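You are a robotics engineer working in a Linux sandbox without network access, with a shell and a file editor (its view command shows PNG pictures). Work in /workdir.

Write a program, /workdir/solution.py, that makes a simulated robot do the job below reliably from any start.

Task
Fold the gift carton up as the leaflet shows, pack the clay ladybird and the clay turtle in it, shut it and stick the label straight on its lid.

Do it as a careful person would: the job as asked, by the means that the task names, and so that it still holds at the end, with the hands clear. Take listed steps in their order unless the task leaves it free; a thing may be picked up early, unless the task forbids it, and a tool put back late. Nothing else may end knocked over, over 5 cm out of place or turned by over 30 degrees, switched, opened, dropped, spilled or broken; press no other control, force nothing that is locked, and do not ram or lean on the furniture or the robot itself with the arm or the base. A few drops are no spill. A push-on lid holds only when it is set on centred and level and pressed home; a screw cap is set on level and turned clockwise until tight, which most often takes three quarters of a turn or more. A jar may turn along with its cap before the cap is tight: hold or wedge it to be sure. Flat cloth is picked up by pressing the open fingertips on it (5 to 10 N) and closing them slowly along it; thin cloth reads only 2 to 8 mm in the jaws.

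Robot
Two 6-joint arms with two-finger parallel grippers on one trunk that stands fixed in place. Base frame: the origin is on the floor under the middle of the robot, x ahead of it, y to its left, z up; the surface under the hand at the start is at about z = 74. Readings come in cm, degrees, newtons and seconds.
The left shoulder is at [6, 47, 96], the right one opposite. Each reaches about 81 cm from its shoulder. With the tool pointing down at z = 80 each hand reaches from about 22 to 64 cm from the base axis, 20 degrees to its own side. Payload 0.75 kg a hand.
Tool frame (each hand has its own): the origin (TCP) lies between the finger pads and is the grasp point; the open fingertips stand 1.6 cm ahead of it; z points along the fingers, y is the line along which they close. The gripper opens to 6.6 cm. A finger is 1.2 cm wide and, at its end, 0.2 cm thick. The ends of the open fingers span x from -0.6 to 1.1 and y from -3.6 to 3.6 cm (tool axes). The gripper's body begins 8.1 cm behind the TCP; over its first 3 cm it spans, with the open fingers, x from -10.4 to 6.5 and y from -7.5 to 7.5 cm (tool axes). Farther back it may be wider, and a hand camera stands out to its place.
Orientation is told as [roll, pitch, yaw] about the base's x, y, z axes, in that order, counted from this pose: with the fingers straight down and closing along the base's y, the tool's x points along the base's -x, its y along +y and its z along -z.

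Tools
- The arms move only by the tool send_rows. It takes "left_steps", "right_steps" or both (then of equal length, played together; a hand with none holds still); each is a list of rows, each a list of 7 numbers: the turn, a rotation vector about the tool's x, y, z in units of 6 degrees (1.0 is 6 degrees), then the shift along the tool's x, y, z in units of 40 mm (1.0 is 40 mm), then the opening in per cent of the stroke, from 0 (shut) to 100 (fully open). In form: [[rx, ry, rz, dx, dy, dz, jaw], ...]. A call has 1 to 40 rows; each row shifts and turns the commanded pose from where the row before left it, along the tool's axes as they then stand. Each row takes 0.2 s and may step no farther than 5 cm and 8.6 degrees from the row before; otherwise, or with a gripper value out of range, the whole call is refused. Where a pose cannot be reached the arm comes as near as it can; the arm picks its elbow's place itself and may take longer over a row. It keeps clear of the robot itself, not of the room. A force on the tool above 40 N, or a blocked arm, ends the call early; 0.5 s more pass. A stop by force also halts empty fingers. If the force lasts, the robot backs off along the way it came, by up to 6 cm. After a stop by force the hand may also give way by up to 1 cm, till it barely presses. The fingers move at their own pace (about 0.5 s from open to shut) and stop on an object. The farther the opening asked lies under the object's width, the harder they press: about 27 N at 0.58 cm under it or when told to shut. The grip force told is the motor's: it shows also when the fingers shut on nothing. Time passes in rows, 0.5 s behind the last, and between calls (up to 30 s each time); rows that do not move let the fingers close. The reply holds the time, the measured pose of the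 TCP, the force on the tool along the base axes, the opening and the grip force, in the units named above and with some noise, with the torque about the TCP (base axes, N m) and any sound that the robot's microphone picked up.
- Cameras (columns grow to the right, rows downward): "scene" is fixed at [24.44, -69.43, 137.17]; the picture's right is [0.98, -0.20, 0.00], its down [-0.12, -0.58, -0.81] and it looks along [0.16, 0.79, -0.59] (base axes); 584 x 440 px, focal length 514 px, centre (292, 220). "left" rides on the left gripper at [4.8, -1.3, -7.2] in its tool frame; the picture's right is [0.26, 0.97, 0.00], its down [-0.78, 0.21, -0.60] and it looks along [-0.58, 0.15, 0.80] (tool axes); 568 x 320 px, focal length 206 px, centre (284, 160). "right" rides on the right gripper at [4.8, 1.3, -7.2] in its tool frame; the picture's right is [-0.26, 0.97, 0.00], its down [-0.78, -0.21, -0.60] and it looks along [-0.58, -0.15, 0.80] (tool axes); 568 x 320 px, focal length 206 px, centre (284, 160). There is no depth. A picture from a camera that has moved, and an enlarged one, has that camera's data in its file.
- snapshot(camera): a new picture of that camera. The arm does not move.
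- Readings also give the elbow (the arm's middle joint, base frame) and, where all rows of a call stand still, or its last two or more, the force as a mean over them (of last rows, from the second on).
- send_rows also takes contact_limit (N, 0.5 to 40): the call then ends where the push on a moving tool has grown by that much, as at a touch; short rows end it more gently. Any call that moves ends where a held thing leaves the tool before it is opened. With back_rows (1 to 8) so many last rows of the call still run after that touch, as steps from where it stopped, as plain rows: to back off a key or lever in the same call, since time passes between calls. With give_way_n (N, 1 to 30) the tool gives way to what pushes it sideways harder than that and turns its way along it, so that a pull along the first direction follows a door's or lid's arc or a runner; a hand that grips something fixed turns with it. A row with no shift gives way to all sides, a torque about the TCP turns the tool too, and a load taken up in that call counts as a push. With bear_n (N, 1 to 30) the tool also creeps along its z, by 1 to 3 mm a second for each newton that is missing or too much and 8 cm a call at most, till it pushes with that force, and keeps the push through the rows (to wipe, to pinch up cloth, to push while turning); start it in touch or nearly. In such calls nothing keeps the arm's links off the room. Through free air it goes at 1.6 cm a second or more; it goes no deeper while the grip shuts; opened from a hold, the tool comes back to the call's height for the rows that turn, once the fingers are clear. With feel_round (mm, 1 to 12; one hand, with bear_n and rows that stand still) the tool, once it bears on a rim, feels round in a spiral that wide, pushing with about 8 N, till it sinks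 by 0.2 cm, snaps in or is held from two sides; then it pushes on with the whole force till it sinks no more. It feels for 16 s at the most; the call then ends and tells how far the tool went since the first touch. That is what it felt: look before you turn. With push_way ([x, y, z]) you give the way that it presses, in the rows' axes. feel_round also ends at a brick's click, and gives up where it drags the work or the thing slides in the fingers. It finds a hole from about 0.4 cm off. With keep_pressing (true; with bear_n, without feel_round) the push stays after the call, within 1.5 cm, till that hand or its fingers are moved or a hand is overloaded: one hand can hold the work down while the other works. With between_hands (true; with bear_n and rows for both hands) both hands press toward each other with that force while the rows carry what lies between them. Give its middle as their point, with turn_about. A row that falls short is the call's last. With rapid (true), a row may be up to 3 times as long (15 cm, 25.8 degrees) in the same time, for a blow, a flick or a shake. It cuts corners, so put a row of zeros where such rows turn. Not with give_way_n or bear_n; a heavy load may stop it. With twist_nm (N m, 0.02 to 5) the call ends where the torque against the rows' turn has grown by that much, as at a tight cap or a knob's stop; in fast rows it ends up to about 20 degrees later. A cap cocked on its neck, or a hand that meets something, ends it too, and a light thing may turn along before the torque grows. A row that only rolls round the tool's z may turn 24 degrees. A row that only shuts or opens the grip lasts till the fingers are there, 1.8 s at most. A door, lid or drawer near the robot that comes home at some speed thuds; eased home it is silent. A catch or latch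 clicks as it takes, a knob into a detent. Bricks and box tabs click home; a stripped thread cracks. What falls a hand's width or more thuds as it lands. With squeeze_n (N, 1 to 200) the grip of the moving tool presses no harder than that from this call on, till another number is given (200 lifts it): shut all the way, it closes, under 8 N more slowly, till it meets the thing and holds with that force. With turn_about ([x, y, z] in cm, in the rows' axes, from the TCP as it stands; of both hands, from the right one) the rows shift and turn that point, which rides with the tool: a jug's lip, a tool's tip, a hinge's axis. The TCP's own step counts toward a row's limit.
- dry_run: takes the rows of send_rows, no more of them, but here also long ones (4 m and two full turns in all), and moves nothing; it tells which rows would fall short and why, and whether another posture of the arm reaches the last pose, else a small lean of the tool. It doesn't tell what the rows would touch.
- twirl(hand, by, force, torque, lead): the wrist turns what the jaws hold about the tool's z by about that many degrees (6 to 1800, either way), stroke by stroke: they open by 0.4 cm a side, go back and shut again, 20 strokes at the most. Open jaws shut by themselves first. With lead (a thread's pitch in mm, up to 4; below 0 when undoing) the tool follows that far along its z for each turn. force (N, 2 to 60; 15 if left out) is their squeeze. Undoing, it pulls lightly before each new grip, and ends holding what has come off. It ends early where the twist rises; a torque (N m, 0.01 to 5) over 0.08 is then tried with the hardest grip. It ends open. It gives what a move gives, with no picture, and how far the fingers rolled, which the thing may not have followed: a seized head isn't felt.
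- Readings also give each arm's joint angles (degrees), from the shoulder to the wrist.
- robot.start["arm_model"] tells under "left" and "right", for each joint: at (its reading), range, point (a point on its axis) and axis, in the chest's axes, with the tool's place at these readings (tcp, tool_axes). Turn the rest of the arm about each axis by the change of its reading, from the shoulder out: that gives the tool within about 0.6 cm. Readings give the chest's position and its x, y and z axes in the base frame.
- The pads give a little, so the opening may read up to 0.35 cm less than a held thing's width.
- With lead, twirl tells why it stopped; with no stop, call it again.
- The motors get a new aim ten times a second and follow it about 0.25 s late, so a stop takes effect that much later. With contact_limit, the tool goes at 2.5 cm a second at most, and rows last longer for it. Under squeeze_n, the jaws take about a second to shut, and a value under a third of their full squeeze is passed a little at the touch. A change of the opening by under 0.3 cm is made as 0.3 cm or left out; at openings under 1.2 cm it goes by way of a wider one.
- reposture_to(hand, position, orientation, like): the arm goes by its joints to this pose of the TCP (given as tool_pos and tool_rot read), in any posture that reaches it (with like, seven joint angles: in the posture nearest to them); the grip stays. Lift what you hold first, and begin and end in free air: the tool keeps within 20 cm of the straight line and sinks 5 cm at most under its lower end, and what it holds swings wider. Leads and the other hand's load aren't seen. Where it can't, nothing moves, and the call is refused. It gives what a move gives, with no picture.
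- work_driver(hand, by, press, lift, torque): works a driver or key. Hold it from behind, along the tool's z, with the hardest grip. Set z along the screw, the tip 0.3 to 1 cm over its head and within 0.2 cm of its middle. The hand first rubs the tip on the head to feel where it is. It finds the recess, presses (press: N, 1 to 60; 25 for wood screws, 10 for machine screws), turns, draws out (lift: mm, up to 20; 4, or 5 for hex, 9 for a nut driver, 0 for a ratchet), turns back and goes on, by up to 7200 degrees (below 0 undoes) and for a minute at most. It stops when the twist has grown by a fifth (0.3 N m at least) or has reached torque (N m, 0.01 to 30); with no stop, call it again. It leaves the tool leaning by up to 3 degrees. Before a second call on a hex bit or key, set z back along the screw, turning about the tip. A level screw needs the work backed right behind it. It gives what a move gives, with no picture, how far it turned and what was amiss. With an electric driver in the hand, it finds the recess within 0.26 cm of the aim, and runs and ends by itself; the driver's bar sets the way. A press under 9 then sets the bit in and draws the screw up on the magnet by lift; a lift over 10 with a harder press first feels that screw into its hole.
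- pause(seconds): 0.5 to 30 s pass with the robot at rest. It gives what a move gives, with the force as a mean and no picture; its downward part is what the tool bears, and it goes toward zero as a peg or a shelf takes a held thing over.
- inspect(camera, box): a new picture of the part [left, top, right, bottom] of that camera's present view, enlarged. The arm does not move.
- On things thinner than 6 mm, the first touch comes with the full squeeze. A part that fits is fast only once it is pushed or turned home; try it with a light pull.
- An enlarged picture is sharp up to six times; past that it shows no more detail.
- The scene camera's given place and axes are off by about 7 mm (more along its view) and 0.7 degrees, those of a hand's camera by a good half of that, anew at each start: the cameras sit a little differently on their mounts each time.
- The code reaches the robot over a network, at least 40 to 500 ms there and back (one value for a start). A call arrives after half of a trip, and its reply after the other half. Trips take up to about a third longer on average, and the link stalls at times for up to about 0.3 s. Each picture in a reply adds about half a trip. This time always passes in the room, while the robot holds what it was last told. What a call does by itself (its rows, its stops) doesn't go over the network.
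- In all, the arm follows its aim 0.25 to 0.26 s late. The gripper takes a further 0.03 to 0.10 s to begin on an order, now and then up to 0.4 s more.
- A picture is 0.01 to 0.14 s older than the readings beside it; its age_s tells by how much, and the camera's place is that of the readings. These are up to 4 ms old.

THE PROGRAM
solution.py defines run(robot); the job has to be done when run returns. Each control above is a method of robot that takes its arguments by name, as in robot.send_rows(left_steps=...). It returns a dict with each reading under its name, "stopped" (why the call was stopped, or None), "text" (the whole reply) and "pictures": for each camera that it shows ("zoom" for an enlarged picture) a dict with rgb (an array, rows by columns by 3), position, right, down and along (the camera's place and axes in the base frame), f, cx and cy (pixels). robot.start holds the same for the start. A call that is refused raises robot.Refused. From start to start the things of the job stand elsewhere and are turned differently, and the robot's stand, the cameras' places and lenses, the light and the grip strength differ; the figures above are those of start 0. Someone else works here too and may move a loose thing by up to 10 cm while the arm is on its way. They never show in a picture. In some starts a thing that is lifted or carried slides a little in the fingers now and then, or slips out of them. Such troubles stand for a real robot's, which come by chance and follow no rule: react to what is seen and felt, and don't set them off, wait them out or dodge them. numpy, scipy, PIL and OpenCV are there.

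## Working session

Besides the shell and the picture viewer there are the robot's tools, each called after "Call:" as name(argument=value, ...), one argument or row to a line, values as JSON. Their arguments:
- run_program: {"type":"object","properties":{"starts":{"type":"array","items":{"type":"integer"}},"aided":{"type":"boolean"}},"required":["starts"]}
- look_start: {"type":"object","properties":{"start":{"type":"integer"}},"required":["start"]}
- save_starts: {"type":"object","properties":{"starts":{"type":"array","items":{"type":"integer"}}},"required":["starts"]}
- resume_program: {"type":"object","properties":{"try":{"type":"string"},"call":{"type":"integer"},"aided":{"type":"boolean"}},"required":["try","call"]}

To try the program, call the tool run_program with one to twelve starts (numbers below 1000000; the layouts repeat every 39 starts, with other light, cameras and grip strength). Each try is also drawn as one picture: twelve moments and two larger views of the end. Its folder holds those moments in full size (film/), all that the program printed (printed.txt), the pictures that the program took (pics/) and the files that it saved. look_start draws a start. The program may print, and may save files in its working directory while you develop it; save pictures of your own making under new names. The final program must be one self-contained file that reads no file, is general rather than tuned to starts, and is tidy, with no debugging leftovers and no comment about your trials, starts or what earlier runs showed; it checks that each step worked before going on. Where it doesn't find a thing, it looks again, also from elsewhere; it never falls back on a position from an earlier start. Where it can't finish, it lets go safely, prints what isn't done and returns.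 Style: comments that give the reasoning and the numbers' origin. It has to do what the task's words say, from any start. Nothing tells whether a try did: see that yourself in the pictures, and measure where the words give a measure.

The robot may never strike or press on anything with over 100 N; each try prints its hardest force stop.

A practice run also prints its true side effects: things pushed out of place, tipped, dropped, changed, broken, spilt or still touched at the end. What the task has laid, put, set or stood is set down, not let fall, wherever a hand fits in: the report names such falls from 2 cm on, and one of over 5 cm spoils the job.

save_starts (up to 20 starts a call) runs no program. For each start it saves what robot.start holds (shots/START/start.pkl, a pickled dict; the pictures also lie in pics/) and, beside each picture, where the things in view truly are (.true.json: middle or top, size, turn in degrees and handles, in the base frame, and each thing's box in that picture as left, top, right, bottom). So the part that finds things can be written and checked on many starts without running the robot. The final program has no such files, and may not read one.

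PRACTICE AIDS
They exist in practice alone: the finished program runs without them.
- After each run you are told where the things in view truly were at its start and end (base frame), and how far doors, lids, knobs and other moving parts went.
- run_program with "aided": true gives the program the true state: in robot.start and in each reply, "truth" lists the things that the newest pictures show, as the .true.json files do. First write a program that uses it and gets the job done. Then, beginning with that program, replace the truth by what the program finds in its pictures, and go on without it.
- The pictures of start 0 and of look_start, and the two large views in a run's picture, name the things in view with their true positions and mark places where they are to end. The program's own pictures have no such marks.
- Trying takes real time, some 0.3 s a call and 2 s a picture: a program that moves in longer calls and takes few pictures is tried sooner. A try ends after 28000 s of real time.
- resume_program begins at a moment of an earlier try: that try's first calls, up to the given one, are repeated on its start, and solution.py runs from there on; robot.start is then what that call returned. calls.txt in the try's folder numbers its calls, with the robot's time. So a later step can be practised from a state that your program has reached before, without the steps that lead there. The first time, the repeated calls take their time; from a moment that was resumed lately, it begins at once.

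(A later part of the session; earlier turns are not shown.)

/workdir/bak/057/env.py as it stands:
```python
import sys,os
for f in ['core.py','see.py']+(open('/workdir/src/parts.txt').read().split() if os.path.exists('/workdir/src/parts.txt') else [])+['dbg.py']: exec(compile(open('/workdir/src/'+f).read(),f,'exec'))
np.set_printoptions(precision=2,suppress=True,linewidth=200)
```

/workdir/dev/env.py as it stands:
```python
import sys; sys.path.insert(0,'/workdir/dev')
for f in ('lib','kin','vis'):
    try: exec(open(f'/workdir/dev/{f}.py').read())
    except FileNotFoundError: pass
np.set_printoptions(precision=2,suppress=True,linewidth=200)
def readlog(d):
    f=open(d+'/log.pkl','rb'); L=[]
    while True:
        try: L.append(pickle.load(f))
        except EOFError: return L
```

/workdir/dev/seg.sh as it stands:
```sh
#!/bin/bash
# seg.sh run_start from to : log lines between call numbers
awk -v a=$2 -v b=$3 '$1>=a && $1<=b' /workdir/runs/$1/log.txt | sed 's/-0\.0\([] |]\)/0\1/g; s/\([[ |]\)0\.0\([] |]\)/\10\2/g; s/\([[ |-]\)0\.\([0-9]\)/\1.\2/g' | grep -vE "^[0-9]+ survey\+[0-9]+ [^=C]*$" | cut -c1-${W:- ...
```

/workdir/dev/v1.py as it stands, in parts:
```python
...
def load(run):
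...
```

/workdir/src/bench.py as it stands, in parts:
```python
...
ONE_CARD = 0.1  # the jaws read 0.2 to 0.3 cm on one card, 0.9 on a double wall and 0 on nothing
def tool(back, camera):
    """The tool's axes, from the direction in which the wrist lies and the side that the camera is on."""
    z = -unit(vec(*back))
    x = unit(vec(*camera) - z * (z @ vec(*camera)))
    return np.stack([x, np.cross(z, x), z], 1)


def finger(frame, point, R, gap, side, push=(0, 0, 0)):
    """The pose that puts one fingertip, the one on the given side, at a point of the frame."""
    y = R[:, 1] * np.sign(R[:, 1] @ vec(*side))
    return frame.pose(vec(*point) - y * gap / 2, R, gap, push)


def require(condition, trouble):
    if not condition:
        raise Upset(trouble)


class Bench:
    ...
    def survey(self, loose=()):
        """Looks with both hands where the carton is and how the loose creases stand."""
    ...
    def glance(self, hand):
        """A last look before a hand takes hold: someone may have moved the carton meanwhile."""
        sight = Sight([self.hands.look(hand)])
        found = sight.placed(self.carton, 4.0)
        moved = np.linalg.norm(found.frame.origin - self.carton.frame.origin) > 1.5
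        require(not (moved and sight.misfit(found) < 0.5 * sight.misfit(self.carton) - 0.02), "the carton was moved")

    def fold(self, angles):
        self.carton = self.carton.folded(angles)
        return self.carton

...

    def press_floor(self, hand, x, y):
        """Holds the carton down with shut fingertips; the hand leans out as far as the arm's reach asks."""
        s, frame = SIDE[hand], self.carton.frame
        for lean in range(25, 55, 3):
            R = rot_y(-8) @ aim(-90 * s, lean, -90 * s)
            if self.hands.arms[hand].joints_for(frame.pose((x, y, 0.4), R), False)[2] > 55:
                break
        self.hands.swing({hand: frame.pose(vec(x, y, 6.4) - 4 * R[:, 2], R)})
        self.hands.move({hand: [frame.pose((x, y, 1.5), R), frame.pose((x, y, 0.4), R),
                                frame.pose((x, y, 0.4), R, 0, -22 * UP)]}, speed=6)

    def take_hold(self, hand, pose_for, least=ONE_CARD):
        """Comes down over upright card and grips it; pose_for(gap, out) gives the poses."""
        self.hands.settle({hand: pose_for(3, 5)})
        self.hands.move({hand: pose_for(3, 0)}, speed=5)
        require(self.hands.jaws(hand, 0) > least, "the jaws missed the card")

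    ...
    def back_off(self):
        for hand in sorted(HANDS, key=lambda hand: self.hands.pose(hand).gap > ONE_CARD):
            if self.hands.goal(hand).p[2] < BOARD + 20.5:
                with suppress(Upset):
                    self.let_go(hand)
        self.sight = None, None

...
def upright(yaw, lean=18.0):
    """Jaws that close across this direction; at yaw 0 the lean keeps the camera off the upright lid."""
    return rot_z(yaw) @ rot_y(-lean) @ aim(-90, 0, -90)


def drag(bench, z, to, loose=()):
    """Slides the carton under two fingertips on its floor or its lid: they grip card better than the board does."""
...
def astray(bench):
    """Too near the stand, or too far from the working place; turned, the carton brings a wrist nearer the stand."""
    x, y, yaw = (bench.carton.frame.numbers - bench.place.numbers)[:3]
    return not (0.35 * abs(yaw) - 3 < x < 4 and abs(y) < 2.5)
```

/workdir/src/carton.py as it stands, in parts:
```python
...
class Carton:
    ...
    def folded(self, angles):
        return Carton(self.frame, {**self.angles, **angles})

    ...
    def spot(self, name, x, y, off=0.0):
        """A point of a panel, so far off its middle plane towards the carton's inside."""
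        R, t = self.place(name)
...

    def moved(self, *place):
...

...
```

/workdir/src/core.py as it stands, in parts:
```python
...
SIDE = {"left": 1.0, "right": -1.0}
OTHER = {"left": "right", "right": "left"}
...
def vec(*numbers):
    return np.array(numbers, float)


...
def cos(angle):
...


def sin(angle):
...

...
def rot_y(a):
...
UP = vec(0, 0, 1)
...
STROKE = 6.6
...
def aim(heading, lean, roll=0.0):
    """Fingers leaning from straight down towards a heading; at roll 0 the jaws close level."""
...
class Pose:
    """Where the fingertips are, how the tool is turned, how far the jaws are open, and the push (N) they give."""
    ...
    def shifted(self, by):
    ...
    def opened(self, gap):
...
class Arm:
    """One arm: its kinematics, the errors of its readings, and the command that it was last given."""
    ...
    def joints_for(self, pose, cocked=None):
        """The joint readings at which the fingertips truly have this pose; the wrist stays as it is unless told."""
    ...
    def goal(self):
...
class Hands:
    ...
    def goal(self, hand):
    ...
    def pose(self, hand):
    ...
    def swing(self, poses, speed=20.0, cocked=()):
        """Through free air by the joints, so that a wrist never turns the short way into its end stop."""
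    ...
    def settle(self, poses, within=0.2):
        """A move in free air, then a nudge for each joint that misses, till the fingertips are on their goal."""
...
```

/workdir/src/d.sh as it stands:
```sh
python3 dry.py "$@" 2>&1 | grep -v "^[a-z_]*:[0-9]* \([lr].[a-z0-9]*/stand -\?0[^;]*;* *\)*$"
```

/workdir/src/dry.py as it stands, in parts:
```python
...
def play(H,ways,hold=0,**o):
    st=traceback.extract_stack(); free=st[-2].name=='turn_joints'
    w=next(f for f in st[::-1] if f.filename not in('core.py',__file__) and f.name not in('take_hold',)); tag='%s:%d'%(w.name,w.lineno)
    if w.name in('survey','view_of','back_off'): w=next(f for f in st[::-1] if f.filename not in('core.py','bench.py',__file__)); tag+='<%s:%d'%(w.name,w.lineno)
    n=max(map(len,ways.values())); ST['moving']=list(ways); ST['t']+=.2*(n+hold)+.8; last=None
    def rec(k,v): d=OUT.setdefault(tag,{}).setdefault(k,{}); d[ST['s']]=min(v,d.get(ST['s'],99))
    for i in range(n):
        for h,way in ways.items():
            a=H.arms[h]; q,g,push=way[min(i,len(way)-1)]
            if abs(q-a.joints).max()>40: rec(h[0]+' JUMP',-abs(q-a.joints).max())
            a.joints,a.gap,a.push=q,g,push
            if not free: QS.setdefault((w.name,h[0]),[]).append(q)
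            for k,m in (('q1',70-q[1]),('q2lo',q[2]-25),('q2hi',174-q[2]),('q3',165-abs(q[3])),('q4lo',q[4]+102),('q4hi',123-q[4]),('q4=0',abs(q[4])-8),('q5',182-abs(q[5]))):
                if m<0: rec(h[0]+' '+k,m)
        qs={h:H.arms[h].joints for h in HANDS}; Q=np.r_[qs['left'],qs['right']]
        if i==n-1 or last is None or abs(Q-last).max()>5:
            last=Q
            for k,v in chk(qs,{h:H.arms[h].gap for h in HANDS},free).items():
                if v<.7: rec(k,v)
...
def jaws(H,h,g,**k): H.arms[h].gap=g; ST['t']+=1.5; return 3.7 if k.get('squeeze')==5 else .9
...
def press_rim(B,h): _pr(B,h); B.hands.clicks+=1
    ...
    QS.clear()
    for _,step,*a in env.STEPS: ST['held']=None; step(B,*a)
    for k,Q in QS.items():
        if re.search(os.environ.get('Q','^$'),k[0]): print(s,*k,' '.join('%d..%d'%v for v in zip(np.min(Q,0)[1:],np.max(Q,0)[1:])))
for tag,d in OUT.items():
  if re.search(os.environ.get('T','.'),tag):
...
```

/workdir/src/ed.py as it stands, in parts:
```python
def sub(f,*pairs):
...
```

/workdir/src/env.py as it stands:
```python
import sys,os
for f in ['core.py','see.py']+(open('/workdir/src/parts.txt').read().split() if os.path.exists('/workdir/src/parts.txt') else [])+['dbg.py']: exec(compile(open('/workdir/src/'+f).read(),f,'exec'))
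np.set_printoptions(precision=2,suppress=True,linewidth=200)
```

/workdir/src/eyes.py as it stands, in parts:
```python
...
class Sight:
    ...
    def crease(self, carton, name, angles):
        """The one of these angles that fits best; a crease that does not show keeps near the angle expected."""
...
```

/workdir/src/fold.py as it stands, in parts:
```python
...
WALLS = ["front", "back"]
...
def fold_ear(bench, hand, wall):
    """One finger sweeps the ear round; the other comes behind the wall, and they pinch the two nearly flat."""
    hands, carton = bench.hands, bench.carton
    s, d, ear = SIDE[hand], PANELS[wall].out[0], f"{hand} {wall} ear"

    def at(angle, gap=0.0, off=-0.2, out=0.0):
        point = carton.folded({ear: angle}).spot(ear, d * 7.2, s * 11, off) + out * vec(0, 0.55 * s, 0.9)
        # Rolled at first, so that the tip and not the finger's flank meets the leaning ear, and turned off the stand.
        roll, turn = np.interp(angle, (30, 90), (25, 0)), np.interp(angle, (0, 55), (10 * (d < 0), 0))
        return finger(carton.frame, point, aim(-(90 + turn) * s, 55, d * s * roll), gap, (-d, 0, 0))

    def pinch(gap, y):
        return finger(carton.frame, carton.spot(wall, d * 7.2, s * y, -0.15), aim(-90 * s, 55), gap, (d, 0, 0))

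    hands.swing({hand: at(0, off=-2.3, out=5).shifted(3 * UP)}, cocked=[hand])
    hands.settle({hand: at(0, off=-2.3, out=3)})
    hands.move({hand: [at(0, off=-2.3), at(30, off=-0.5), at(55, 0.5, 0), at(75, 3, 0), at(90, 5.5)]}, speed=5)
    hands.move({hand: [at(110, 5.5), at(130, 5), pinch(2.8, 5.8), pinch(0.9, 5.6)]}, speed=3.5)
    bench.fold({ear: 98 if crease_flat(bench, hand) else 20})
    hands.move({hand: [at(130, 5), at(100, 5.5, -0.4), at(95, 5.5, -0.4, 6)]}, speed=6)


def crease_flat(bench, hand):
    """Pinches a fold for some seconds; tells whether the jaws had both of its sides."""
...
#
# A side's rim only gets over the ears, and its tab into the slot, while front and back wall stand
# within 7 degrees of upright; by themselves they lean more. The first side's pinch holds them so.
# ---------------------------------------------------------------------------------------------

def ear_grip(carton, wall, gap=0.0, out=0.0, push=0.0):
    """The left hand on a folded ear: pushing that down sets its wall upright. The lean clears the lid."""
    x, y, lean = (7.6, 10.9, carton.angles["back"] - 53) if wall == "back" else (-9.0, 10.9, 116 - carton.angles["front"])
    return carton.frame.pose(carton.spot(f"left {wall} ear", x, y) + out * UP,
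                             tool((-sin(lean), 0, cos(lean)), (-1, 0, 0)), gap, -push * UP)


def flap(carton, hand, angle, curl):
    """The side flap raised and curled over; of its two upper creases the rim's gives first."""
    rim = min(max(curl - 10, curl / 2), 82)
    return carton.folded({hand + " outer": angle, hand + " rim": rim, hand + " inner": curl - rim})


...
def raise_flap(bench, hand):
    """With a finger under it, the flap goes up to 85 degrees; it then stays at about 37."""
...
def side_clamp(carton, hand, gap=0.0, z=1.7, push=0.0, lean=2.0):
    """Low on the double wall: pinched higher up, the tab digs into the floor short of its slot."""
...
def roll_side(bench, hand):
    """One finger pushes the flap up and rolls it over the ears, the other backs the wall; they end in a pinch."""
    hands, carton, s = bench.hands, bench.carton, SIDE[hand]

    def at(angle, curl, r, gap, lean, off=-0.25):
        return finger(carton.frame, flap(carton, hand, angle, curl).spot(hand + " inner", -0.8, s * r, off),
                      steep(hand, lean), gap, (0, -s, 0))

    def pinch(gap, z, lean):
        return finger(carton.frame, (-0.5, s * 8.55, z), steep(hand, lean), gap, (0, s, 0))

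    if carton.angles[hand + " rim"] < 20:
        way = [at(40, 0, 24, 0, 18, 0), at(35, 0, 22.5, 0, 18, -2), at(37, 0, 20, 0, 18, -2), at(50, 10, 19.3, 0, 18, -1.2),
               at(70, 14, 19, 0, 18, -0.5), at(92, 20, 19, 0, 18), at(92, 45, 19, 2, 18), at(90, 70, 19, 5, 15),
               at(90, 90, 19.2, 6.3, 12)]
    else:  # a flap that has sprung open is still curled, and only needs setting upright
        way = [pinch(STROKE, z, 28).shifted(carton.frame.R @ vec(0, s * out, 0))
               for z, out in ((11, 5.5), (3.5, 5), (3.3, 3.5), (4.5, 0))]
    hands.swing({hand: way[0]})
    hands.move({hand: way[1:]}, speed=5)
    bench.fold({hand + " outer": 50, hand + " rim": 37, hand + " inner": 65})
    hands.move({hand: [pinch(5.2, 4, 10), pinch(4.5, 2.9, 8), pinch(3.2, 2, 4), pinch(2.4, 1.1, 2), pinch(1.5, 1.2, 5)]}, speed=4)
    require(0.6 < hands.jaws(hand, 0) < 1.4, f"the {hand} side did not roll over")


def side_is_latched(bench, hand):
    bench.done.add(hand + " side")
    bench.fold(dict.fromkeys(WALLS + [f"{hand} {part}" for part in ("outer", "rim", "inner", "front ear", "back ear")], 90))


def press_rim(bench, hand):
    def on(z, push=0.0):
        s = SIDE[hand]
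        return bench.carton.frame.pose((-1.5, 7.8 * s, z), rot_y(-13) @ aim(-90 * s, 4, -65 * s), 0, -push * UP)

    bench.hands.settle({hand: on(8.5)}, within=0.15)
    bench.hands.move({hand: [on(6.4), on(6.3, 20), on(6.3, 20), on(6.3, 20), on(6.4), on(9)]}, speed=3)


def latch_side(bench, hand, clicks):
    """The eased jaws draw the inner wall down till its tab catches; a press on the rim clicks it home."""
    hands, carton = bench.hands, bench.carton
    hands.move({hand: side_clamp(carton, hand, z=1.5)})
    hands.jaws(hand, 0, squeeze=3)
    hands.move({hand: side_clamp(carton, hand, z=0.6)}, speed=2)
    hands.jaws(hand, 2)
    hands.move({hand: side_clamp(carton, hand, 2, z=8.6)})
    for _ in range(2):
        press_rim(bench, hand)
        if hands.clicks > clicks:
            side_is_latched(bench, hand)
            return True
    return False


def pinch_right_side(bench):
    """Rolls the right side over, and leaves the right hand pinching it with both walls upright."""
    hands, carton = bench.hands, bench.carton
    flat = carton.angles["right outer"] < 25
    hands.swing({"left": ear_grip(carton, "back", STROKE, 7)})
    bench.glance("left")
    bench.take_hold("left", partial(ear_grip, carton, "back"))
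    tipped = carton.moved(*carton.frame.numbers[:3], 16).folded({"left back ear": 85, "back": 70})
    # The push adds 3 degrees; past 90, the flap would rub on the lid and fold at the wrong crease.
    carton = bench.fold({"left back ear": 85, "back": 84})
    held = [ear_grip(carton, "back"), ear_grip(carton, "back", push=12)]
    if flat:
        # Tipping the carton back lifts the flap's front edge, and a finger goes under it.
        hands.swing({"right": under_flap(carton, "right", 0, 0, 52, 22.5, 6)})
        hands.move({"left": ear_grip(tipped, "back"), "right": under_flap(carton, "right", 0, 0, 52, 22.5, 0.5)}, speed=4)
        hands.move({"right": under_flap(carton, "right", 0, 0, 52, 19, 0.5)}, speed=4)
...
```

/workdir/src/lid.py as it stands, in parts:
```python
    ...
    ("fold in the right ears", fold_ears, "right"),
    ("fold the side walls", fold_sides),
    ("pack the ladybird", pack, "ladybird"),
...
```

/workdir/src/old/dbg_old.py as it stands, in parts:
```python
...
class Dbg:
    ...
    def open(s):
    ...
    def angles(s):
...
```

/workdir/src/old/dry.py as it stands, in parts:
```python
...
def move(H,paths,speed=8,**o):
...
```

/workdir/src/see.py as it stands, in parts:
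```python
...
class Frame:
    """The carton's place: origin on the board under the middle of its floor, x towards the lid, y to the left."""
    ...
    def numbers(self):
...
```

```bash
cd /workdir; dev/seg.sh $(ls runs | tail -1) 0 999
```

```text
149 == STEP twist t=506 20:24:28
150 twist+2 r[-1.0 -7.7 1.7|-.5 .3 0|g0.84] l[-1.4 13.8 11.8|.1 -.1 -.1|g0.00] bw=91 fw=88 lwt=90 rbe=90 rfe=90 riw=114 row=90 rwt=65 C[35.3 14.3 74.9 0 1.0]
151 twist+5 r[-1.0 -7.6 1.7|-.5 .3 0|g0.84]  C[35.3 14.3 74.7 0 .0]
152 twist+5 r[-1.0 -7.6 1.7|-.5 .3 0|g0.84] 
153 twist+5 r[-1.3 -6.9 4.1|-1.2 .1 -.9|g0.84] riw=118 rwt=62 C[35.0 14.8 76.6 0 4.0]
154 twist+5 r[-1.5 -7.2 8.3|-1.2 .2 -1.2|g0.84] lbe=89 lfe=89 liw=89 low=90 C[34.8 14.3 80.7 0 5.0]
155 twist+7 r[-1.2 -7.7 1.8|-.8 .1 -.5|g0.90]  C[35.1 14.3 74.7 0 .0]
156 twist+8 r[-1.2 -7.6 1.8|-.8 .2 -.5|g0.92] 
157 twist+9 r[-1.8 -7.8 .7|-1.4 0 -1.6|g0.92]  C[35.0 14.1 74.7 -1.0 0]
158 twist+11 r[-.8 -7.8 1.5|-.3 .1 -.2|g0.87]  C[35.7 14.1 75.3 1.0 3.0]
159 twist+12 r[-.7 -7.8 1.5|-.2 .1 -.2|g0.92]  C[35.9 14.1 75.2 1.0 3.0]
160 twist+13 r[-1.0 -8.1 .8|-.5 -.2 -.9|g0.90]  C[35.5 13.8 74.8 1.0 1.0]
161 twist+14 r[-1.0 -8.1 .8|-.5 -.2 -.9|g0.84] 
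162 twist+5 r[-1.2 -8.3 .7|-.7 -.3 -1.0|g0.84] 
163 twist+5 r[-1.2 -8.1 .7|-.7 -.2 -1.0|g0.87] 
164 twist+5 r[-1.4 -6.7 4.7|-1.3 .3 -.3|g0.84]  C[35.3 15.1 78.4 0 3.0]
165 twist+5 r[-1.4 -7.0 9.2|-1.1 .4 -.3|g0.84] rwt=60 C[35.3 14.6 82.7 -1.0 4.0]
166 twist+7 r[-1.2 -7.8 1.2|-.7 0 -1.1|g0.87]  C[35.4 14.1 75.0 0 2.0]
167 twist+8 r[-1.2 -7.9 .7|-.8 -.1 -1.6|g0.92]  C[35.4 14.0 74.7 0 .0]
168 twist+9 r[-1.7 -8.1 .6|-1.3 -.3 -1.7|g0.92] riw=116 rwt=64 C[35.2 13.8 74.7 -2.0 0]
169 twist+11 r[-.9 -7.8 1.5|-.4 .2 -.2|g0.87]  C[35.8 14.2 75.3 0 3.0]
170 twist+12 r[-.9 -7.8 1.5|-.4 .1 -.2|g0.90] 
171 twist+13 r[-1.0 -8.2 .7|-.5 -.2 -1.0|g0.90]  C[35.6 13.8 74.8 1.0 0]
172 twist+14 r[-1.1 -8.2 .7|-.6 -.2 -1.0|g0.84] 
173 twist+5 r[-1.2 -8.3 .6|-.7 -.3 -1.1|g0.84] 
174 twist+5 r[-1.2 -8.2 .6|-.7 -.3 -1.1|g0.87] 
175 twist+5 r[-1.4 -7.2 3.4|-1.3 -.1 -1.6|g0.84] riw=118 rwt=61 C[35.3 14.6 76.9 0 4.0]
176 twist+5 r[-1.7 -7.6 6.2|-1.4 -.2 -3.2|g0.84]  C[35.0 14.1 79.5 0 6.0]
177 twist+7 r[-1.2 -7.9 1.5|-.8 -.1 -.8|g0.84]  C[35.5 14.0 75.2 0 3.0]
178 twist+8 r[-1.2 -7.9 .9|-.8 -.1 -1.5|g0.92]  C[35.5 14.0 74.9 0 1.0]
179 twist+9 r[-1.7 -8.0 .6|-1.3 -.2 -1.7|g0.92] riw=117 rwt=63 C[35.2 13.9 74.7 -1.0 0]
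180 twist+11 r[-.7 -7.9 1.6|-.2 0 -.1|g0.87]  C[35.9 14.1 75.4 1.0 4.0]
181 twist+12 r[-.7 -7.9 1.6|-.2 0 -.1|g0.90] 
182 twist+13 r[-1.0 -8.2 .7|-.5 -.2 -1.0|g0.90]  C[35.6 13.8 74.8 1.0 0]
183 twist+14 r[-1.0 -8.2 .7|-.5 -.2 -1.0|g0.84] 
184 twist+15 r[-.7 -7.9 1.7|-.2 0 0|g0.84]  C[36.1 14.0 75.4 0 4.0]
185 twist+16 r[-.6 -7.8 1.7|-.1 .2 0|g2.35] riw=112 rwt=53 C[36.0 13.5 75.0 1.0 2.0]
186 twist+17 r[-2.2 -8.3 7.9|-.1 -.1 -.5|g2.38]  C[34.3 12.1 78.6 2.0 21.0]
187 press_rim+5 r[-1.5 -7.5 8.5|0 .3 0|g0.84] riw=120 rwt=60 C[38.3 13.5 82.9 -23.0 11.0]
188 press_rim+5 r[-1.5 -7.9 8.3|0 -.1 -.2|g0.84]  C[38.2 13.2 82.7 -23.0 10.0]
189 press_rim+5 r[-1.5 -7.8 9.0|0 0 .5|g0.84]  C[38.2 13.4 83.4 -23.0 10.0]
190 press_rim+5 r[-1.5 -7.7 8.5|0 .1 0|g0.84]  C[38.2 13.4 82.9 -23.0 10.0]
191 press_rim+6 r[-1.6 -7.8 8.6|-.1 0 -.4|g0.84] 
191 == END t=560 20:26:05
```

```bash
cd /workdir
cd src; cat > /tmp/r.py <<'E'
from env import *
import pickle
st=pickle.load(open('/workdir/shots/3/start.pkl','rb'))
for h,s,Ys in (('right',-1,(13.5,10,7,4,0)),('left',1,(0,3,13.5))):
    a=Arm(h,st)
    for Y in Ys:
        print(h,Y,[(L,*a.joints_for(Frame(35.5,Y,0).pose((-1,-s*7.3,1.2),rot_y(-8)@aim(-90*s,L,-90*s)),False).round()[[1,2,4,5]].astype(int).tolist()) for L in (28,34,40,46,50)])
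E
PYTHONPATH=. python3 /tmp/r.py
```

```text
Traceback (most recent call last):
  File "/tmp/r.py", line 1, in <module>
    from env import *
  File "/workdir/src/env.py", line 2, in <module>
    for f in ['core.py','see.py']+(open('/workdir/src/parts.txt').read().split() if os.path.exists('/workdir/src/parts.txt') else [])+['dbg.py']: exec(compile(open('/workdir/src/'+f).read(),f,'exec'))
                                                                                                                                                  ~~~~^^^^^^^^^^^^^^^^^^^^^^^^^^^^^^^^^^^^^^^^^^^^^^^^^^
  File "core.py", line 5, in <module>
    import cv2
ModuleNotFoundError: No module named 'cv2'
```

```bash
cd /workdir/src; PYTHONPATH=.:$PYTHONPATH python3 /tmp/r.py
```

```text
right 13.5 [(28, 80, 11, 60, -117), (34, 81, 11, 54, -120), (40, 74, 28, 40, -128), (46, 70, 40, 28, -141), (50, 69, 45, 24, -154)]
right 10 [(28, 72, 28, 52, -120), (34, 66, 43, 38, -127), (40, 63, 52, 29, -138), (46, 61, 58, 22, -157), (50, 61, 61, 19, -175)]
right 7 [(28, 61, 50, 41, -124), (34, 58, 58, 31, -132), (40, 57, 64, 23, -148), (46, 56, 69, 19, -172), (50, 56, 72, 19, -192)]
right 4 [(28, 55, 63, 35, -128), (34, 53, 69, 26, -139), (40, 52, 75, 20, -159), (46, 52, 79, 18, -189), (50, 52, 81, 19, 152)]
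right 0 [(28, 48, 76, 28, -134), (34, 47, 82, 21, -151), (40, 46, 86, 18, -178), (46, 47, 89, 19, 152), (50, 47, 91, 22, 136)]
left 0 [(28, 48, 76, 28, 134), (34, 47, 82, 21, 151), (40, 46, 86, 18, 178), (46, 47, 89, 19, -152), (50, 47, 91, 22, -136)]
left 3 [(28, 44, 85, 24, 140), (34, 43, 90, 19, 161), (40, 43, 93, 17, 192), (46, 44, 96, 20, -140), (50, 44, 98, 24, -128)]
left 13.5 [(28, 33, 109, 17, 173), (34, 33, 112, 17, 205), (40, 34, 115, 22, -130), (46, 35, 117, 29, -116), (50, 37, 117, 34, -110)]
```

```bash
cd /workdir/src; cat > /tmp/e.py <<'E'
from ed import sub
sub('fold.py',
'''    def pinch(gap, y):
        return finger(carton.frame, carton.spot(wall, d * 7.2, s * y, -0.15), aim(-90 * s, 55), gap, (d, 0, 0))
''','''    def pinch(gap, y, off=-0.15):
        return finger(carton.frame, carton.spot(wall, d * 7.2, s * y, off), aim(-90 * s, 55), gap, (d, 0, 0))
''',
'''    hands.move({hand: [at(130, 5), at(100, 5.5, -0.4), at(95, 5.5, -0.4, 6)]}, speed=6)


def crease_flat''','''    # The wall is let go after the ear, and slowly: its crease's friction then keeps it 6 degrees more upright.
    hands.move({hand: [pinch(3.1, 5.8, 0), pinch(3.3, 7.3, 0.2)]}, speed=4)
    hands.move({hand: [pinch(4, 7.4, -0.3), pinch(4.9, 7.5, -1.1), at(95, 5, -0.4), at(95, 5, -0.4, 6)]}, speed=5)


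def crease_flat''',
('''# A side's rim only gets over''','''def ear_grip(carton, wall'''),'''# A side's rim only gets over the ears, and its tab into the slot, while front and back wall stand
# within 9 degrees of upright. The front wall does by itself; the back wall, with the lid, is held.
# ---------------------------------------------------------------------------------------------

''',
('def ear_grip(carton, wall','def flap(carton'),'''def ear_grip(carton, gap=0.0, out=0.0, push=0.0):
    """The left hand on its back ear: pushing that down sets the wall upright. The lean clears the lid."""
    lean = carton.angles["back"] - 53
    return carton.frame.pose(carton.spot("left back ear", 7.6, 10.9) + out * UP,
                             tool((-sin(lean), 0, cos(lean)), (-1, 0, 0)), gap, -push * UP)


''',
('''    if carton.angles[hand + " rim"] < 20:
        way''','''    bench.fold({hand + " outer": 50'''),'''    hands.swing({hand: at(40, 0, 24, 0, 18, 0)})
    hands.move({hand: [at(35, 0, 22.5, 0, 18, -2), at(37, 0, 20, 0, 18, -2), at(50, 10, 19.3, 0, 18, -1.2),
                       at(70, 14, 19, 0, 18, -0.5), at(92, 20, 19, 0, 18), at(92, 45, 19, 2, 18),
                       at(90, 70, 19, 5, 15), at(90, 90, 19.2, 6.3, 12)]}, speed=5)
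''')
s=open('fold.py').read()
s=s[:s.index('def side_is_latched')]+'''def press_rim(bench, hand):
    def on(z, push=0.0):
        s = SIDE[hand]
        return bench.carton.frame.pose((-1.5, 7.8 * s, z), rot_y(-13) @ aim(-90 * s, 4, -65 * s), 0, -push * UP)

    bench.hands.settle({hand: on(8.5)}, within=0.15)
    bench.hands.move({hand: [on(6.4), on(6.3, 20), on(6.3, 20), on(6.3, 20), on(6.4), on(9)]}, speed=3)


def latch_side(bench, hand):
    """As the jaws ease, the fresh crease's spring sets the tab into its slot; a press on the rim clicks it home."""
    hands, carton = bench.hands, bench.carton
    hands.move({hand: side_clamp(carton, hand, z=1.5)})
    hands.jaws(hand, 0, squeeze=3)
    hands.move({hand: side_clamp(carton, hand, z=0.6)}, speed=2)
    hands.jaws(hand, 2)
    hands.move({hand: [side_clamp(carton, hand, 4, z=4), side_clamp(carton, hand, 4, z=8.6)]})
    press_rim(bench, hand)


def force_side(bench, hand):
    """For a side that has sprung open, and whose creases are slack by now. One hand's jaws straddle the outer wall's
    top, set it upright and bear on the rim; the other hand's fingertips push the inner wall to its slot."""
    hands, carton, s, other = bench.hands, bench.carton, SIDE[hand], OTHER[hand]
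    outer = hand + " outer"

    def fork(angle, gap=4.0, r=13.4, off=0.0, push=(0, 0, 0)):
        point = carton.folded({outer: angle}).spot(outer, -1, s * r, -0.25 - off)
        return finger(carton.frame, point, aim(-85 * s, 50, 90 * s), gap, (0, s, 0), push)

    def inside(y, push=0.0):
        return Pose(carton.frame.point((-1, s * y, 1.5)), hands.goal(other).R, 0, s * push * carton.frame.R[:, 1])

    start = min(carton.angles[outer], 80)
    bench.press_floor(other, -1, 1.2 * s, reach=7.3 * s)
    hands.swing({hand: fork(start, off=2).shifted(vec(0, 3 * s, 6))})
    hands.settle({hand: fork(start, off=1.5)}, within=0.15)
    hands.move({hand: [fork(start), fork((start + 90) / 2), fork(90), fork(90, 1.8), fork(90, 1, push=-8 * UP)]}, speed=3)
    hands.move({other: [hands.goal(other).opened(0), inside(2), inside(7.4), inside(7.4, 6)],
                hand: [hands.goal(hand)] * 3 + [fork(90, 1, push=(0, -4 * s, -7))]}, speed=3, hold=2)
    hands.move({other: inside(7.4, 4), hand: fork(90, 1, push=(0, -3 * s, -22))}, speed=3, hold=4)
    hands.move({hand: [fork(90, 1), fork(90, 3, off=1)], other: [inside(7.4), inside(2)]}, speed=4)


def hold_by_ear(bench):
    """The left hand holds the carton for the right flap. Tipped back, it lets a finger get under the flap."""
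    hands, carton = bench.hands, bench.carton
    hands.swing({"left": ear_grip(carton, STROKE, 7)})
    bench.glance("left")
    bench.take_hold("left", partial(ear_grip, carton))
    tipped = carton.moved(*carton.frame.numbers[:3], 16).folded({"left back ear": 85, "back": 70})
    # The push adds some 3 degrees; past 90, the flap would rub on the lid and fold at the wrong crease.
    carton = bench.fold({"left back ear": 85, "back": 84})
    held, under = [ear_grip(carton), ear_grip(carton, push=9)], partial(under_flap, carton, "right")
    if carton.angles["right outer"] > 25:
        return hands.move({"left": held}, speed=4)
    hands.swing({"right": under(0, 0, 52, 22.5, 6)})
    hands.move({"left": ear_grip(tipped), "right": under(0, 0, 52, 22.5, 0.5)}, speed=4)
    hands.move({"right": under(0, 0, 52, 19, 0.5)}, speed=4)
    hands.move({"left": held, "right": under(10, 10, 52, 18.8, -1)}, speed=4)
    require(hands.pose("left").gap > ONE_CARD, "the carton slipped out")
    raise_flap(bench, "right")


def hold_by_side(bench):
    """The right hand holds the carton for the left flap, and lifts it to let a finger get under that."""
    hands, carton = bench.hands, bench.carton
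    clamp, under = partial(side_clamp, carton, "right"), partial(under_flap, carton, "left")
    hands.swing({"right": clamp(STROKE, 11)})
    bench.glance("left")
    bench.take_hold("right", lambda gap, out: clamp(gap, 1.7 + 1.3 * out), 0.5)
    if carton.angles["left outer"] > 25:
        return hands.move({"right": clamp(push=10)})
    lifted = carton.moved(*carton.frame.numbers[:3], 0, 4.5)
    hands.swing({"left": under(0, 0, 52, 23, 7)})
    hands.move({"right": side_clamp(lifted, "right", lean=4), "left": under(0, 0, 52, 23, 2.2)}, speed=5)
    hands.move({"left": under(0, 0, 52, 19, 2.2)}, speed=4)
    hands.move({"right": [clamp(), clamp(push=10)], "left": under(15, 10, 52, 18.8, -1)}, speed=4)
    require(hands.pose("right").gap > 0.5, "the carton slipped out")
    raise_flap(bench, "left")


def fold_side(bench, hand):
    hands, outer, rim, inner = bench.hands, hand + " outer", hand + " rim", hand + " inner"

    def look():
        loose = WALLS * (hand == "right") + [outer] + [inner] * (bench.carton.angles[rim] > 0)
        bench.survey(loose)
        return (drag(bench, 0.4, bench.place, loose) if astray(bench) else bench.carton).angles

    clicks = hands.clicks
    if look()[inner] < 40:
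        (hold_by_ear if hand == "right" else hold_by_side)(bench)
        roll_side(bench, hand)
        latch_side(bench, hand)
    else:
        force_side(bench, hand)
    if hands.clicks > clicks:
        bench.fold(dict.fromkeys(WALLS + [outer, rim, inner, hand + " front ear", hand + " back ear"], 90))
    bench.back_off()
    # A side that is not latched falls back to 50 degrees.
    require(look()[outer] > 75, f"the {hand} side's tab did not click home")
    bench.fold(dict.fromkeys(WALLS + [outer, rim, inner], 90))
'''
open('fold.py','w').write(s)
sub('bench.py',('    def press_floor(','        self.hands.swing({hand: frame.pose(vec(x, y, 6.4)'),'''    def press_floor(self, hand, x, y, reach=None):
        """Holds the carton down with shut fingertips; the hand leans out as far as the arm's reach asks."""
        s, frame = SIDE[hand], self.carton.frame
        for lean in range(25, 50, 3):
            R = rot_y(-8) @ aim(-90 * s, lean, -90 * s)
            if self.hands.arms[hand].joints_for(frame.pose((x, reach or y, 0.4), R), False)[2] > 55:
                break
''')
sub('lid.py','''    ("fold the side walls", fold_sides),''','''    ("fold the right side wall", fold_side, "right"),
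    ("fold the left side wall", fold_side, "left"),''')
sub('dry.py','''    for _,step,*a in env.STEPS: ST['held']=None; step(B,*a)''','''    for _,step,*a in env.STEPS:
        ST['held']=None; step(B,*a)
        if step.__name__=='fold_side':
            K=B.carton; B.fold({a[0]+' outer':48,a[0]+' rim':37,a[0]+' inner':70}); env.force_side(B,*a); B.carton=K; B.back_off(); B.survey()''')
E
PYTHONPATH=. python3 /tmp/e.py; T='ear|side|hold_by|press|let_go' ./d.sh 4 3 27 25; cd ..;  dev/seg.sh 057_start4 62 77;  dev/seg.sh 057_start27 80 90 | grep -E "overfold|pry"
```

```text
Traceback (most recent call last):
  File "/workdir/src/dry.py", line 86, in <module>
    K=B.carton; B.fold({a[0]+' outer':48,a[0]+' rim':37,a[0]+' inner':70}); env.force_side(B,*a); B.carton=K; B.back_off(); B.survey()
                                                                                                                            ~~~~~~~~^^
  File "/workdir/src/dry.py", line 61, in survey
    def survey(B,*a,**k): B.sight=None,None; return _sv(B,*a,**k)
                                                    ~~~^^^^^^^^^^
  File "bench.py", line 49, in survey
    hands.swing({hand: self.lookout(hand) for hand in HANDS})
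    ~~~~~~~~~~~^^^^^^^^^^^^^^^^^^^^^^^^^^^^^^^^^^^^^^^^^^^^^^
  File "core.py", line 389, in swing
    self.turn_joints(ends, gaps, speed, hold=3)
    ~~~~~~~~~~~~~~~~^^^^^^^^^^^^^^^^^^^^^^^^^^^
  File "core.py", line 375, in turn_joints
    self.play(ways, **options)
    ~~~~~~~~~^^^^^^^^^^^^^^^^^
  File "/workdir/src/dry.py", line 38, in play
    if w.name in('survey','view_of','back_off'): w=next(f for f in st[::-1] if f.filename not in('core.py','bench.py',__file__)); tag+='<%s:%d'%(w.name,w.lineno)
                                                   ~~~~^^^^^^^^^^^^^^^^^^^^^^^^^^^^^^^^^^^^^^^^^^^^^^^^^^^^^^^^^^^^^^^^^^^^^^^^^
StopIteration
62 pry_up_back_wall+24 r[9.0 -5.7 3.4|-.5 .1 -1.4|g6.59] l[1.4 1.2 .2|-.1 .2 -.2|g0.00] bw=16 rbe=31
63 pry_up_back_wall+24 r[3.7 -6.6 5.1|-.5 -.1 -.3|g6.59] l[1.3 1.2 .2|-.2 .2 -.2|g0.00] bw=65 lid=-2 rbe=21
64 pry_up_back_wall+25 r[6.7 -6.9 3.4|-.2 -.4 -.5|g0.29] bw=57 lid=-8 rbe=8 rlw=4 C[33.3 15.4 74.7 -2.0 0]
65 pry_up_back_wall+28 l[-.7 7.0 10.0|-.1 0 0|g0.00] 
66 overfold_walls+9 l[1.6 17.8 24.7|-.1 -.1 -.3|g6.59]  C[33.5 15.5 74.9 -1.0 1.0]
67 overfold_walls+15 r[11.7 -14.0 13.5|.1 -.1 -.5|g0.25] bw=27 rlw=1 C[38.0 9.6 86.0 -12.0 4.0]
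68 overfold_walls+17 l[15.6 9.3 33.9|.1 .2 .1|g6.59] 
70 overfold_walls+17 l[-3.6 11.9 14.8|.2 .2 0|g6.59] 
71 overfold_walls+18 l[-1.8 4.1 13.8|-.2 0 -.4|g6.59] bw=22 rbe=5 C[38.4 9.5 85.5 -13.0 7.0]
72 overfold_walls+19 l[-1.8 4.1 13.5|-.1 0 -.7|g0.00]  C[38.3 9.5 85.7 -13.0 6.0]
72 ## Upset overfold_walls+19 the jaws missed the front wall
73 let_go+9 l[-6.1 18.0 19.2|.1 .1 0|g0.00] 
74 !! stopped in row 21 (right hand): the force on the tool passed its limit at 40 N (the readings are from after the stop); the commanded pose is now the measured one
76 ## Upset let_go+5 stopped in row 21 (right hand): the force on the tool passed its limit at 40 N (the readings are from after the stop); the commanded pose is now the measured one
76 let_go+5 r[10.5 -8.5 8.5|0 -.1 0|g0.25] bw=40 rbe=9 rlw=4 C[37.0 13.4 77.9 -2.0 15.0]
77 survey+4 l[14.9 3.4 42.3|-.1 0 -.1|g6.59] r[13.9 -33.1 41.9|-.2 0 -.1|g6.59] bw=28 lid=-5 C[35.4 12.3 76.8 -9.0 24.0]
80 overfold_walls+9 l[6.4 20.8 24.8|-.3 0 -.2|g6.61] 
81 overfold_walls+15 r[16.6 -11.1 13.8|-.2 0 -.3|g0.20] bw=28 C[39.3 10.9 86.5 -18.0 2.0]
82 overfold_walls+17 l[20.2 11.7 34.0|0 0 0|g6.61] 
84 overfold_walls+17 l[1.3 14.4 14.7|.1 0 0|g6.61]  C[39.4 10.9 86.7 -18.0 1.0]
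85 overfold_walls+18 l[3.3 6.9 14.0|-.1 .1 -.1|g6.61] 
86 overfold_walls+19 l[3.3 6.8 13.9|-.1 .1 -.3|g0.25] bw=33 C[39.4 10.9 87.3 -18.0 7.0]
```

```bash
cd /workdir; cd src; sed -i "s/B.back_off(); B.survey()$/B.back_off(); B.hands.swing({h:B.lookout(h) for h in HANDS})/; s/w=next(f for f in st\[::-1\] if f.filename not in('core.py',__file__) and f.name not in('take_hold',))/w=next((f for f in st[::-1] if f.filename not in('core.py',__file__) and f.name not in('take_hold',)),st[0])/" dry.py;  T='ear|side|hold_by|press|let_go' ./d.sh 4 3 27 25; cd ..; for s in 4 3 9 25 27 18; do echo == $s; grep -E "pry_up_back_wall\+2[45]|overfold_walls\+1[59]|take_back_wall\+5" runs/057_start$s/log.txt | grep -v "##" | head -$([ $s = 4 ] && echo 12 || echo 5) | sed 's/ l\[[^]]*g0.00\]//; s/pry_up_back_wall/pry/; s/overfold_walls/ov/'; done
```

```text
let_go:109 r.d405/feeder -1.2@4; l q5 -0.3@4x2; l.rail/r.rail 0.5@4x4; r q5 -12.9@27x2; r JUMP -359.5@4x2
fold_ear:179 l.rail/stand 0.6@3x4; r.rail/stand 0.6@25x4; r.rail/feeder -0.6@4; r.wrist/feeder 0.6@4
fold_ear:180 l.rail/stand 0.5@25x4; r.rail/stand 0.4@3x4; r.rail/feeder -0.7@4; r.wrist/feeder 0.2@4
press_floor:91 l q5 -2.6@4x2; r q5 -5.2@27x2; r.rail/board 0.7@4x2
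roll_side:272 l.rail/r.rail 0.4@3x4
force_side:314 l q5 -2.6@4x2; l.f+/r.f+ -0.0@3x4; l.f+/r.f- 0.5@25x4; r q5 -5.2@27x2; r.rail/board 0.7@4x2; l.f-/r.f- -0.0@25x2
force_side:316 l.f+/r.f+ -0.0@27x4; l.f+/r.f- 0.5@25x4; l.f-/r.f- -0.0@25x2
force_side:317 l.f+/r.f+ -0.0@25x4; l.f+/r.f- 0.5@25x4; l.f-/r.f- -0.0@3x2
roll_side:267 l q5 -8.3@4x2
roll_side:268 l q5 -21.5@4x2
t 847.3000000000002
== 4
62 pry+24 r[9.0 -5.7 3.4|-0.5 0.1 -1.4|g6.59] bw=16 rbe=31
63 pry+24 r[3.7 -6.6 5.1|-0.5 -0.1 -0.3|g6.59] bw=65 lid=-2 rbe=21
64 pry+25 r[6.7 -6.9 3.4|-0.2 -0.4 -0.5|g0.29] bw=57 lid=-8 rbe=8 rlw=4 C[33.3 15.4 74.7 -2.0 0.0]
67 ov+15 r[11.7 -14.0 13.5|0.1 -0.1 -0.5|g0.25] bw=27 rlw=1 C[38.0 9.6 86.0 -12.0 4.0]
72 ov+19  C[38.3 9.5 85.7 -13.0 6.0]
98 pry+24 r[8.9 -5.5 4.7|-0.6 0.4 -0.1|g6.59] bw=46 rbe=36
99 pry+24 r[3.4 -6.5 5.2|-0.7 0.1 -0.2|g6.59] bw=70 lid=-8 rbe=20 rlw=1
100 pry+25 r[6.6 -6.8 3.1|-0.3 -0.2 -0.8|g0.74] bw=57 lid=-20 rbe=8 rlw=14 C[34.3 13.2 74.7 -10.0 0.0]
103 ov+15 r[12.3 -10.8 13.8|0.1 -0.1 -0.2|g0.82] bw=32 rbe=-4 rlw=6 C[39.6 10.0 87.6 -22.0 19.0]
108 ov+19  C[39.7 10.0 87.8 -22.0 19.0]
132 pry+24 r[8.7 -5.4 4.8|-0.7 0.5 0.0|g6.59] bw=49 rbe=36
133 pry+24 r[3.8 -6.3 5.7|-0.3 0.2 0.2|g6.59] bw=69 rbe=14 rlw=21
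== 3
54 pry+24 r[8.8 -5.5 4.2|-0.7 0.3 -0.6|g6.59] bw=30 rbe=34
55 pry+24 r[3.5 -6.6 5.0|-0.6 -0.1 -0.4|g6.59] bw=66 rbe=24
56 pry+25 r[6.5 -6.8 3.7|-0.4 -0.3 -0.2|g0.22] bw=58 lid=-4 rbe=6 C[33.1 0.3 74.7 -2.0 0.0]
59 ov+15 r[11.7 -7.2 14.0|-0.0 0.2 -0.0|g0.18] bw=29 C[39.1 2.1 87.1 -18.0 3.0]
64 ov+19 l[-1.5 10.3 14.0|0.1 -0.2 -0.1|g0.26] bw=32 fw=2 C[39.2 2.1 87.5 -19.0 6.0]
== 9
75 pry+24 r[8.9 -5.7 3.8|-0.7 0.1 -0.9|g6.60] bw=22 rbe=34
76 pry+24 r[3.6 -6.6 5.3|-0.5 -0.1 -0.1|g6.60] bw=67 rbe=23
77 pry+25 r[6.8 -6.7 3.9|-0.1 -0.2 -0.0|g0.20] bw=59 rbe=7 C[27.8 6.0 74.7 -1.0 0.0]
80 ov+15 r[16.8 -7.7 13.7|-0.2 -0.0 -0.3|g0.18] bw=29 C[38.1 7.0 86.4 -17.0 3.0]
85 ov+19 l[3.9 10.6 13.9|-0.1 0.1 -0.2|g0.24] bw=35 C[38.3 7.0 87.3 -17.0 10.0]
== 25
55 pry+24 r[9.1 -5.5 4.2|-0.4 0.3 -0.6|g6.61] bw=25
56 pry+24 r[3.6 -6.6 5.2|-0.5 -0.1 -0.3|g6.61] bw=65 rbe=18
57 pry+25 r[6.8 -6.5 3.8|-0.1 -0.0 -0.1|g0.20] bw=59 lid=-4 rbe=7
60 ov+15 r[16.2 -3.3 13.6|-0.0 0.1 -0.4|g0.17] bw=29 C[38.5 0.1 86.4 -18.0 3.0]
65 ov+19 l[2.8 14.5 13.7|0.0 0.1 -0.5|g0.25] bw=34 C[38.5 0.1 87.0 -18.0 8.0]
== 27
76 pry+24 r[9.0 -5.7 3.7|-0.5 0.1 -1.1|g6.61] bw=18
77 pry+24 r[3.7 -6.6 5.1|-0.5 -0.1 -0.3|g6.61] bw=64 lid=-2 rbe=22
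78 pry+25 r[6.8 -6.8 3.8|-0.2 -0.3 -0.2|g0.25] bw=56 rbe=7 C[28.7 13.0 74.7 -2.0 0.0]
81 ov+15 r[16.6 -11.1 13.8|-0.2 -0.0 -0.3|g0.20] bw=28 C[39.3 10.9 86.5 -18.0 2.0]
86 ov+19 l[3.3 6.8 13.9|-0.1 0.1 -0.3|g0.25] bw=33 C[39.4 10.9 87.3 -18.0 7.0]
== 18
48 pry+24 r[8.8 -5.7 3.8|-0.7 0.1 -1.0|g6.59] bw=21
49 pry+24 r[3.7 -6.8 5.4|-0.4 -0.3 -0.0|g6.59] bw=65 rbe=14
50 pry+25 r[6.8 -6.7 3.9|-0.1 -0.2 -0.0|g0.18] bw=61 rbe=6
53 ov+15 r[6.5 -7.5 13.7|0.1 -0.2 -0.4|g0.18] bw=30 C[39.2 1.3 86.5 -18.0 3.0]
58 ov+19 l[-7.1 10.5 13.8|-0.1 0.0 -0.3|g0.25] bw=35 C[39.3 1.4 87.1 -18.0 8.0]
```

```bash
cd /workdir; ls runs/057_start4/film; sed -n 64,78p runs/057_start4/calls.txt | cut -c1-100; cat src/geo.py | head -50
```

```text
00_0s.png
01_37s.png
02_61s.png
03_84s.png
04_108s.png
05_138s.png
06_165s.png
07_216s.png
08_257s.png
09_328s.png
10_387s.png
11_461s.png
64 141.8 s send_rows
65 145.2 s send_rows
66 149.4 s send_rows
67 155.8 s send_rows
68 159.5 s send_rows
69 161.1 s reposture_to
70 165.4 s send_rows
71 167.8 s send_rows
72 169.4 s send_rows
73 172.9 s send_rows
74 177.8 s send_rows
75 178.8 s reposture_to
76 179.8 s reposture_to
77 183.8 s send_rows
78 185.3 s reposture_to
# offline clearance checker
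from env import *
from scipy.spatial import ConvexHull
import itertools
def box(x,y,z): return np.array(list(itertools.product(x,y,z)),float)
def parts(hand,gap):
    P={}
    for s,n in ((1,'f+'),(-1,'f-')):
        g=gap/2
        P[n]=np.array([(x,s*(g+y),1.6) for x in(-.2,.8) for y in(0,.2)]+[(x,s*(g+y),-4.4) for x in(-2.6,2.9) for y in(.3,2.5)]+[(x,s*(g+y),-8.1) for x in(-2.6,2.9) for y in(.3,2.7)])
    P['rail']=box((-2.6,2.6),(-7.5,7.5),(-8.1,-10))
    yc=-1.3*SIDE[hand]
    P['cam']=box((2.6,6.5),(yc-1,yc+1),(-7.2,-9.2))
    P['d405']=np.r_[box((-10.4,),(-2.1,2.1),(-9.5,)),box((-11,),(-2.1,2.1),(-12,)),box((-2,),(-2.1,2.1),(-11,-14)),box((-6.3,),(-2.1,2.1),(-11,-14))]
    P['wrist']=box((-3,3),(-3,3),(-10,-22))
    return P
def cloud(V,step=.5):
    h=ConvexHull(V); out=[V]
    for s in h.simplices:
        for a,b in ((0,1),(1,2),(0,2)):
            n=int(np.linalg.norm(V[s[a]]-V[s[b]])/step)+2; out.append(np.linspace(V[s[a]],V[s[b]],n))
    return np.concatenate(out)
def sd(V,pts):
    e=ConvexHull(V).equations; return (pts@e[:,:3].T+e[:,3]).max(1).min()
def panel_cloud(name,step=.4):
    c=PANELS[name].corners; out=[np.linspace(a,b,int(np.linalg.norm(a-b)/step)+2) for a,b in zip(c,np.roll(c,-1,0))]
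    g=[(x,y,.15) for x in np.arange(c[:,0].min(),c[:,0].max(),.7) for y in np.arange(c[:,1].min(),c[:,1].max(),.7) if cv2.pointPolygonTest(c[:,:2].astype(np.float32),(x,y),False)>0]
    return np.concatenate(out+[np.array(g).reshape(-1,3)])
PC={n:panel_cloud(n) for n in PANELS}
START=pickle.load(open('/workdir/shots/3/start.pkl','rb')); ARMS={h:Arm(h,START) for h in HANDS}
def world(hand,pose):
    W={n:(V-TIP)@pose.R.T+pose.p for n,V in parts(hand,pose.gap).items()}
    a=ARMS[hand]; q=a.joints_for(pose); up=rot_z(q[0])@rot_y(q[1]); fo=up@rot_y(q[2]); el=a.shoulder+up@UPPER_ARM
    W['fore']=box((-2.5,2.5),(-3,3),(0,30))@fo.T+el
    return W
def room(C0):
    return {'stand':box((0,18),(-70,70),(74,83.3)),'feeder':box((C0[0]+9.2,C0[0]+21),(C0[1]-38,C0[1]-26),(74,82.1)),'label':box((C0[0]+6.7,C0[0]+10),(C0[1]-34.5,C0[1]-29.5),(82,82.2))}
def check(poses,K,C0=None,lim=1.0):
    W={h:world(h,p) for h,p in poses.items()}; out=[]
    env=room(C0 if C0 is not None else (K.frame.x,K.frame.y))
    pcs={n:K.frame.point(PC[n]@K.place(n)[0].T+K.place(n)[1]) for n in PANELS}
    for h,w in W.items():
        if not ARMS[h].reaches(poses[h]): out.append('%s UNREACH %s'%(h[0],np.round(ARMS[h].joints_for(poses[h]))))
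        for n,V in w.items():
            d=V[:,2].min()-BOARD
            if d<lim and n[0]!='f': out.append('%s.%s/board %.1f'%(h[0],n,d))
            cl=cloud(V)
            for m,U in env.items():
                d=min(sd(U,cl),sd(V,cloud(U,1.)))
                if d<lim: out.append('%s.%s/%s %.1f'%(h[0],n,m,d))
```

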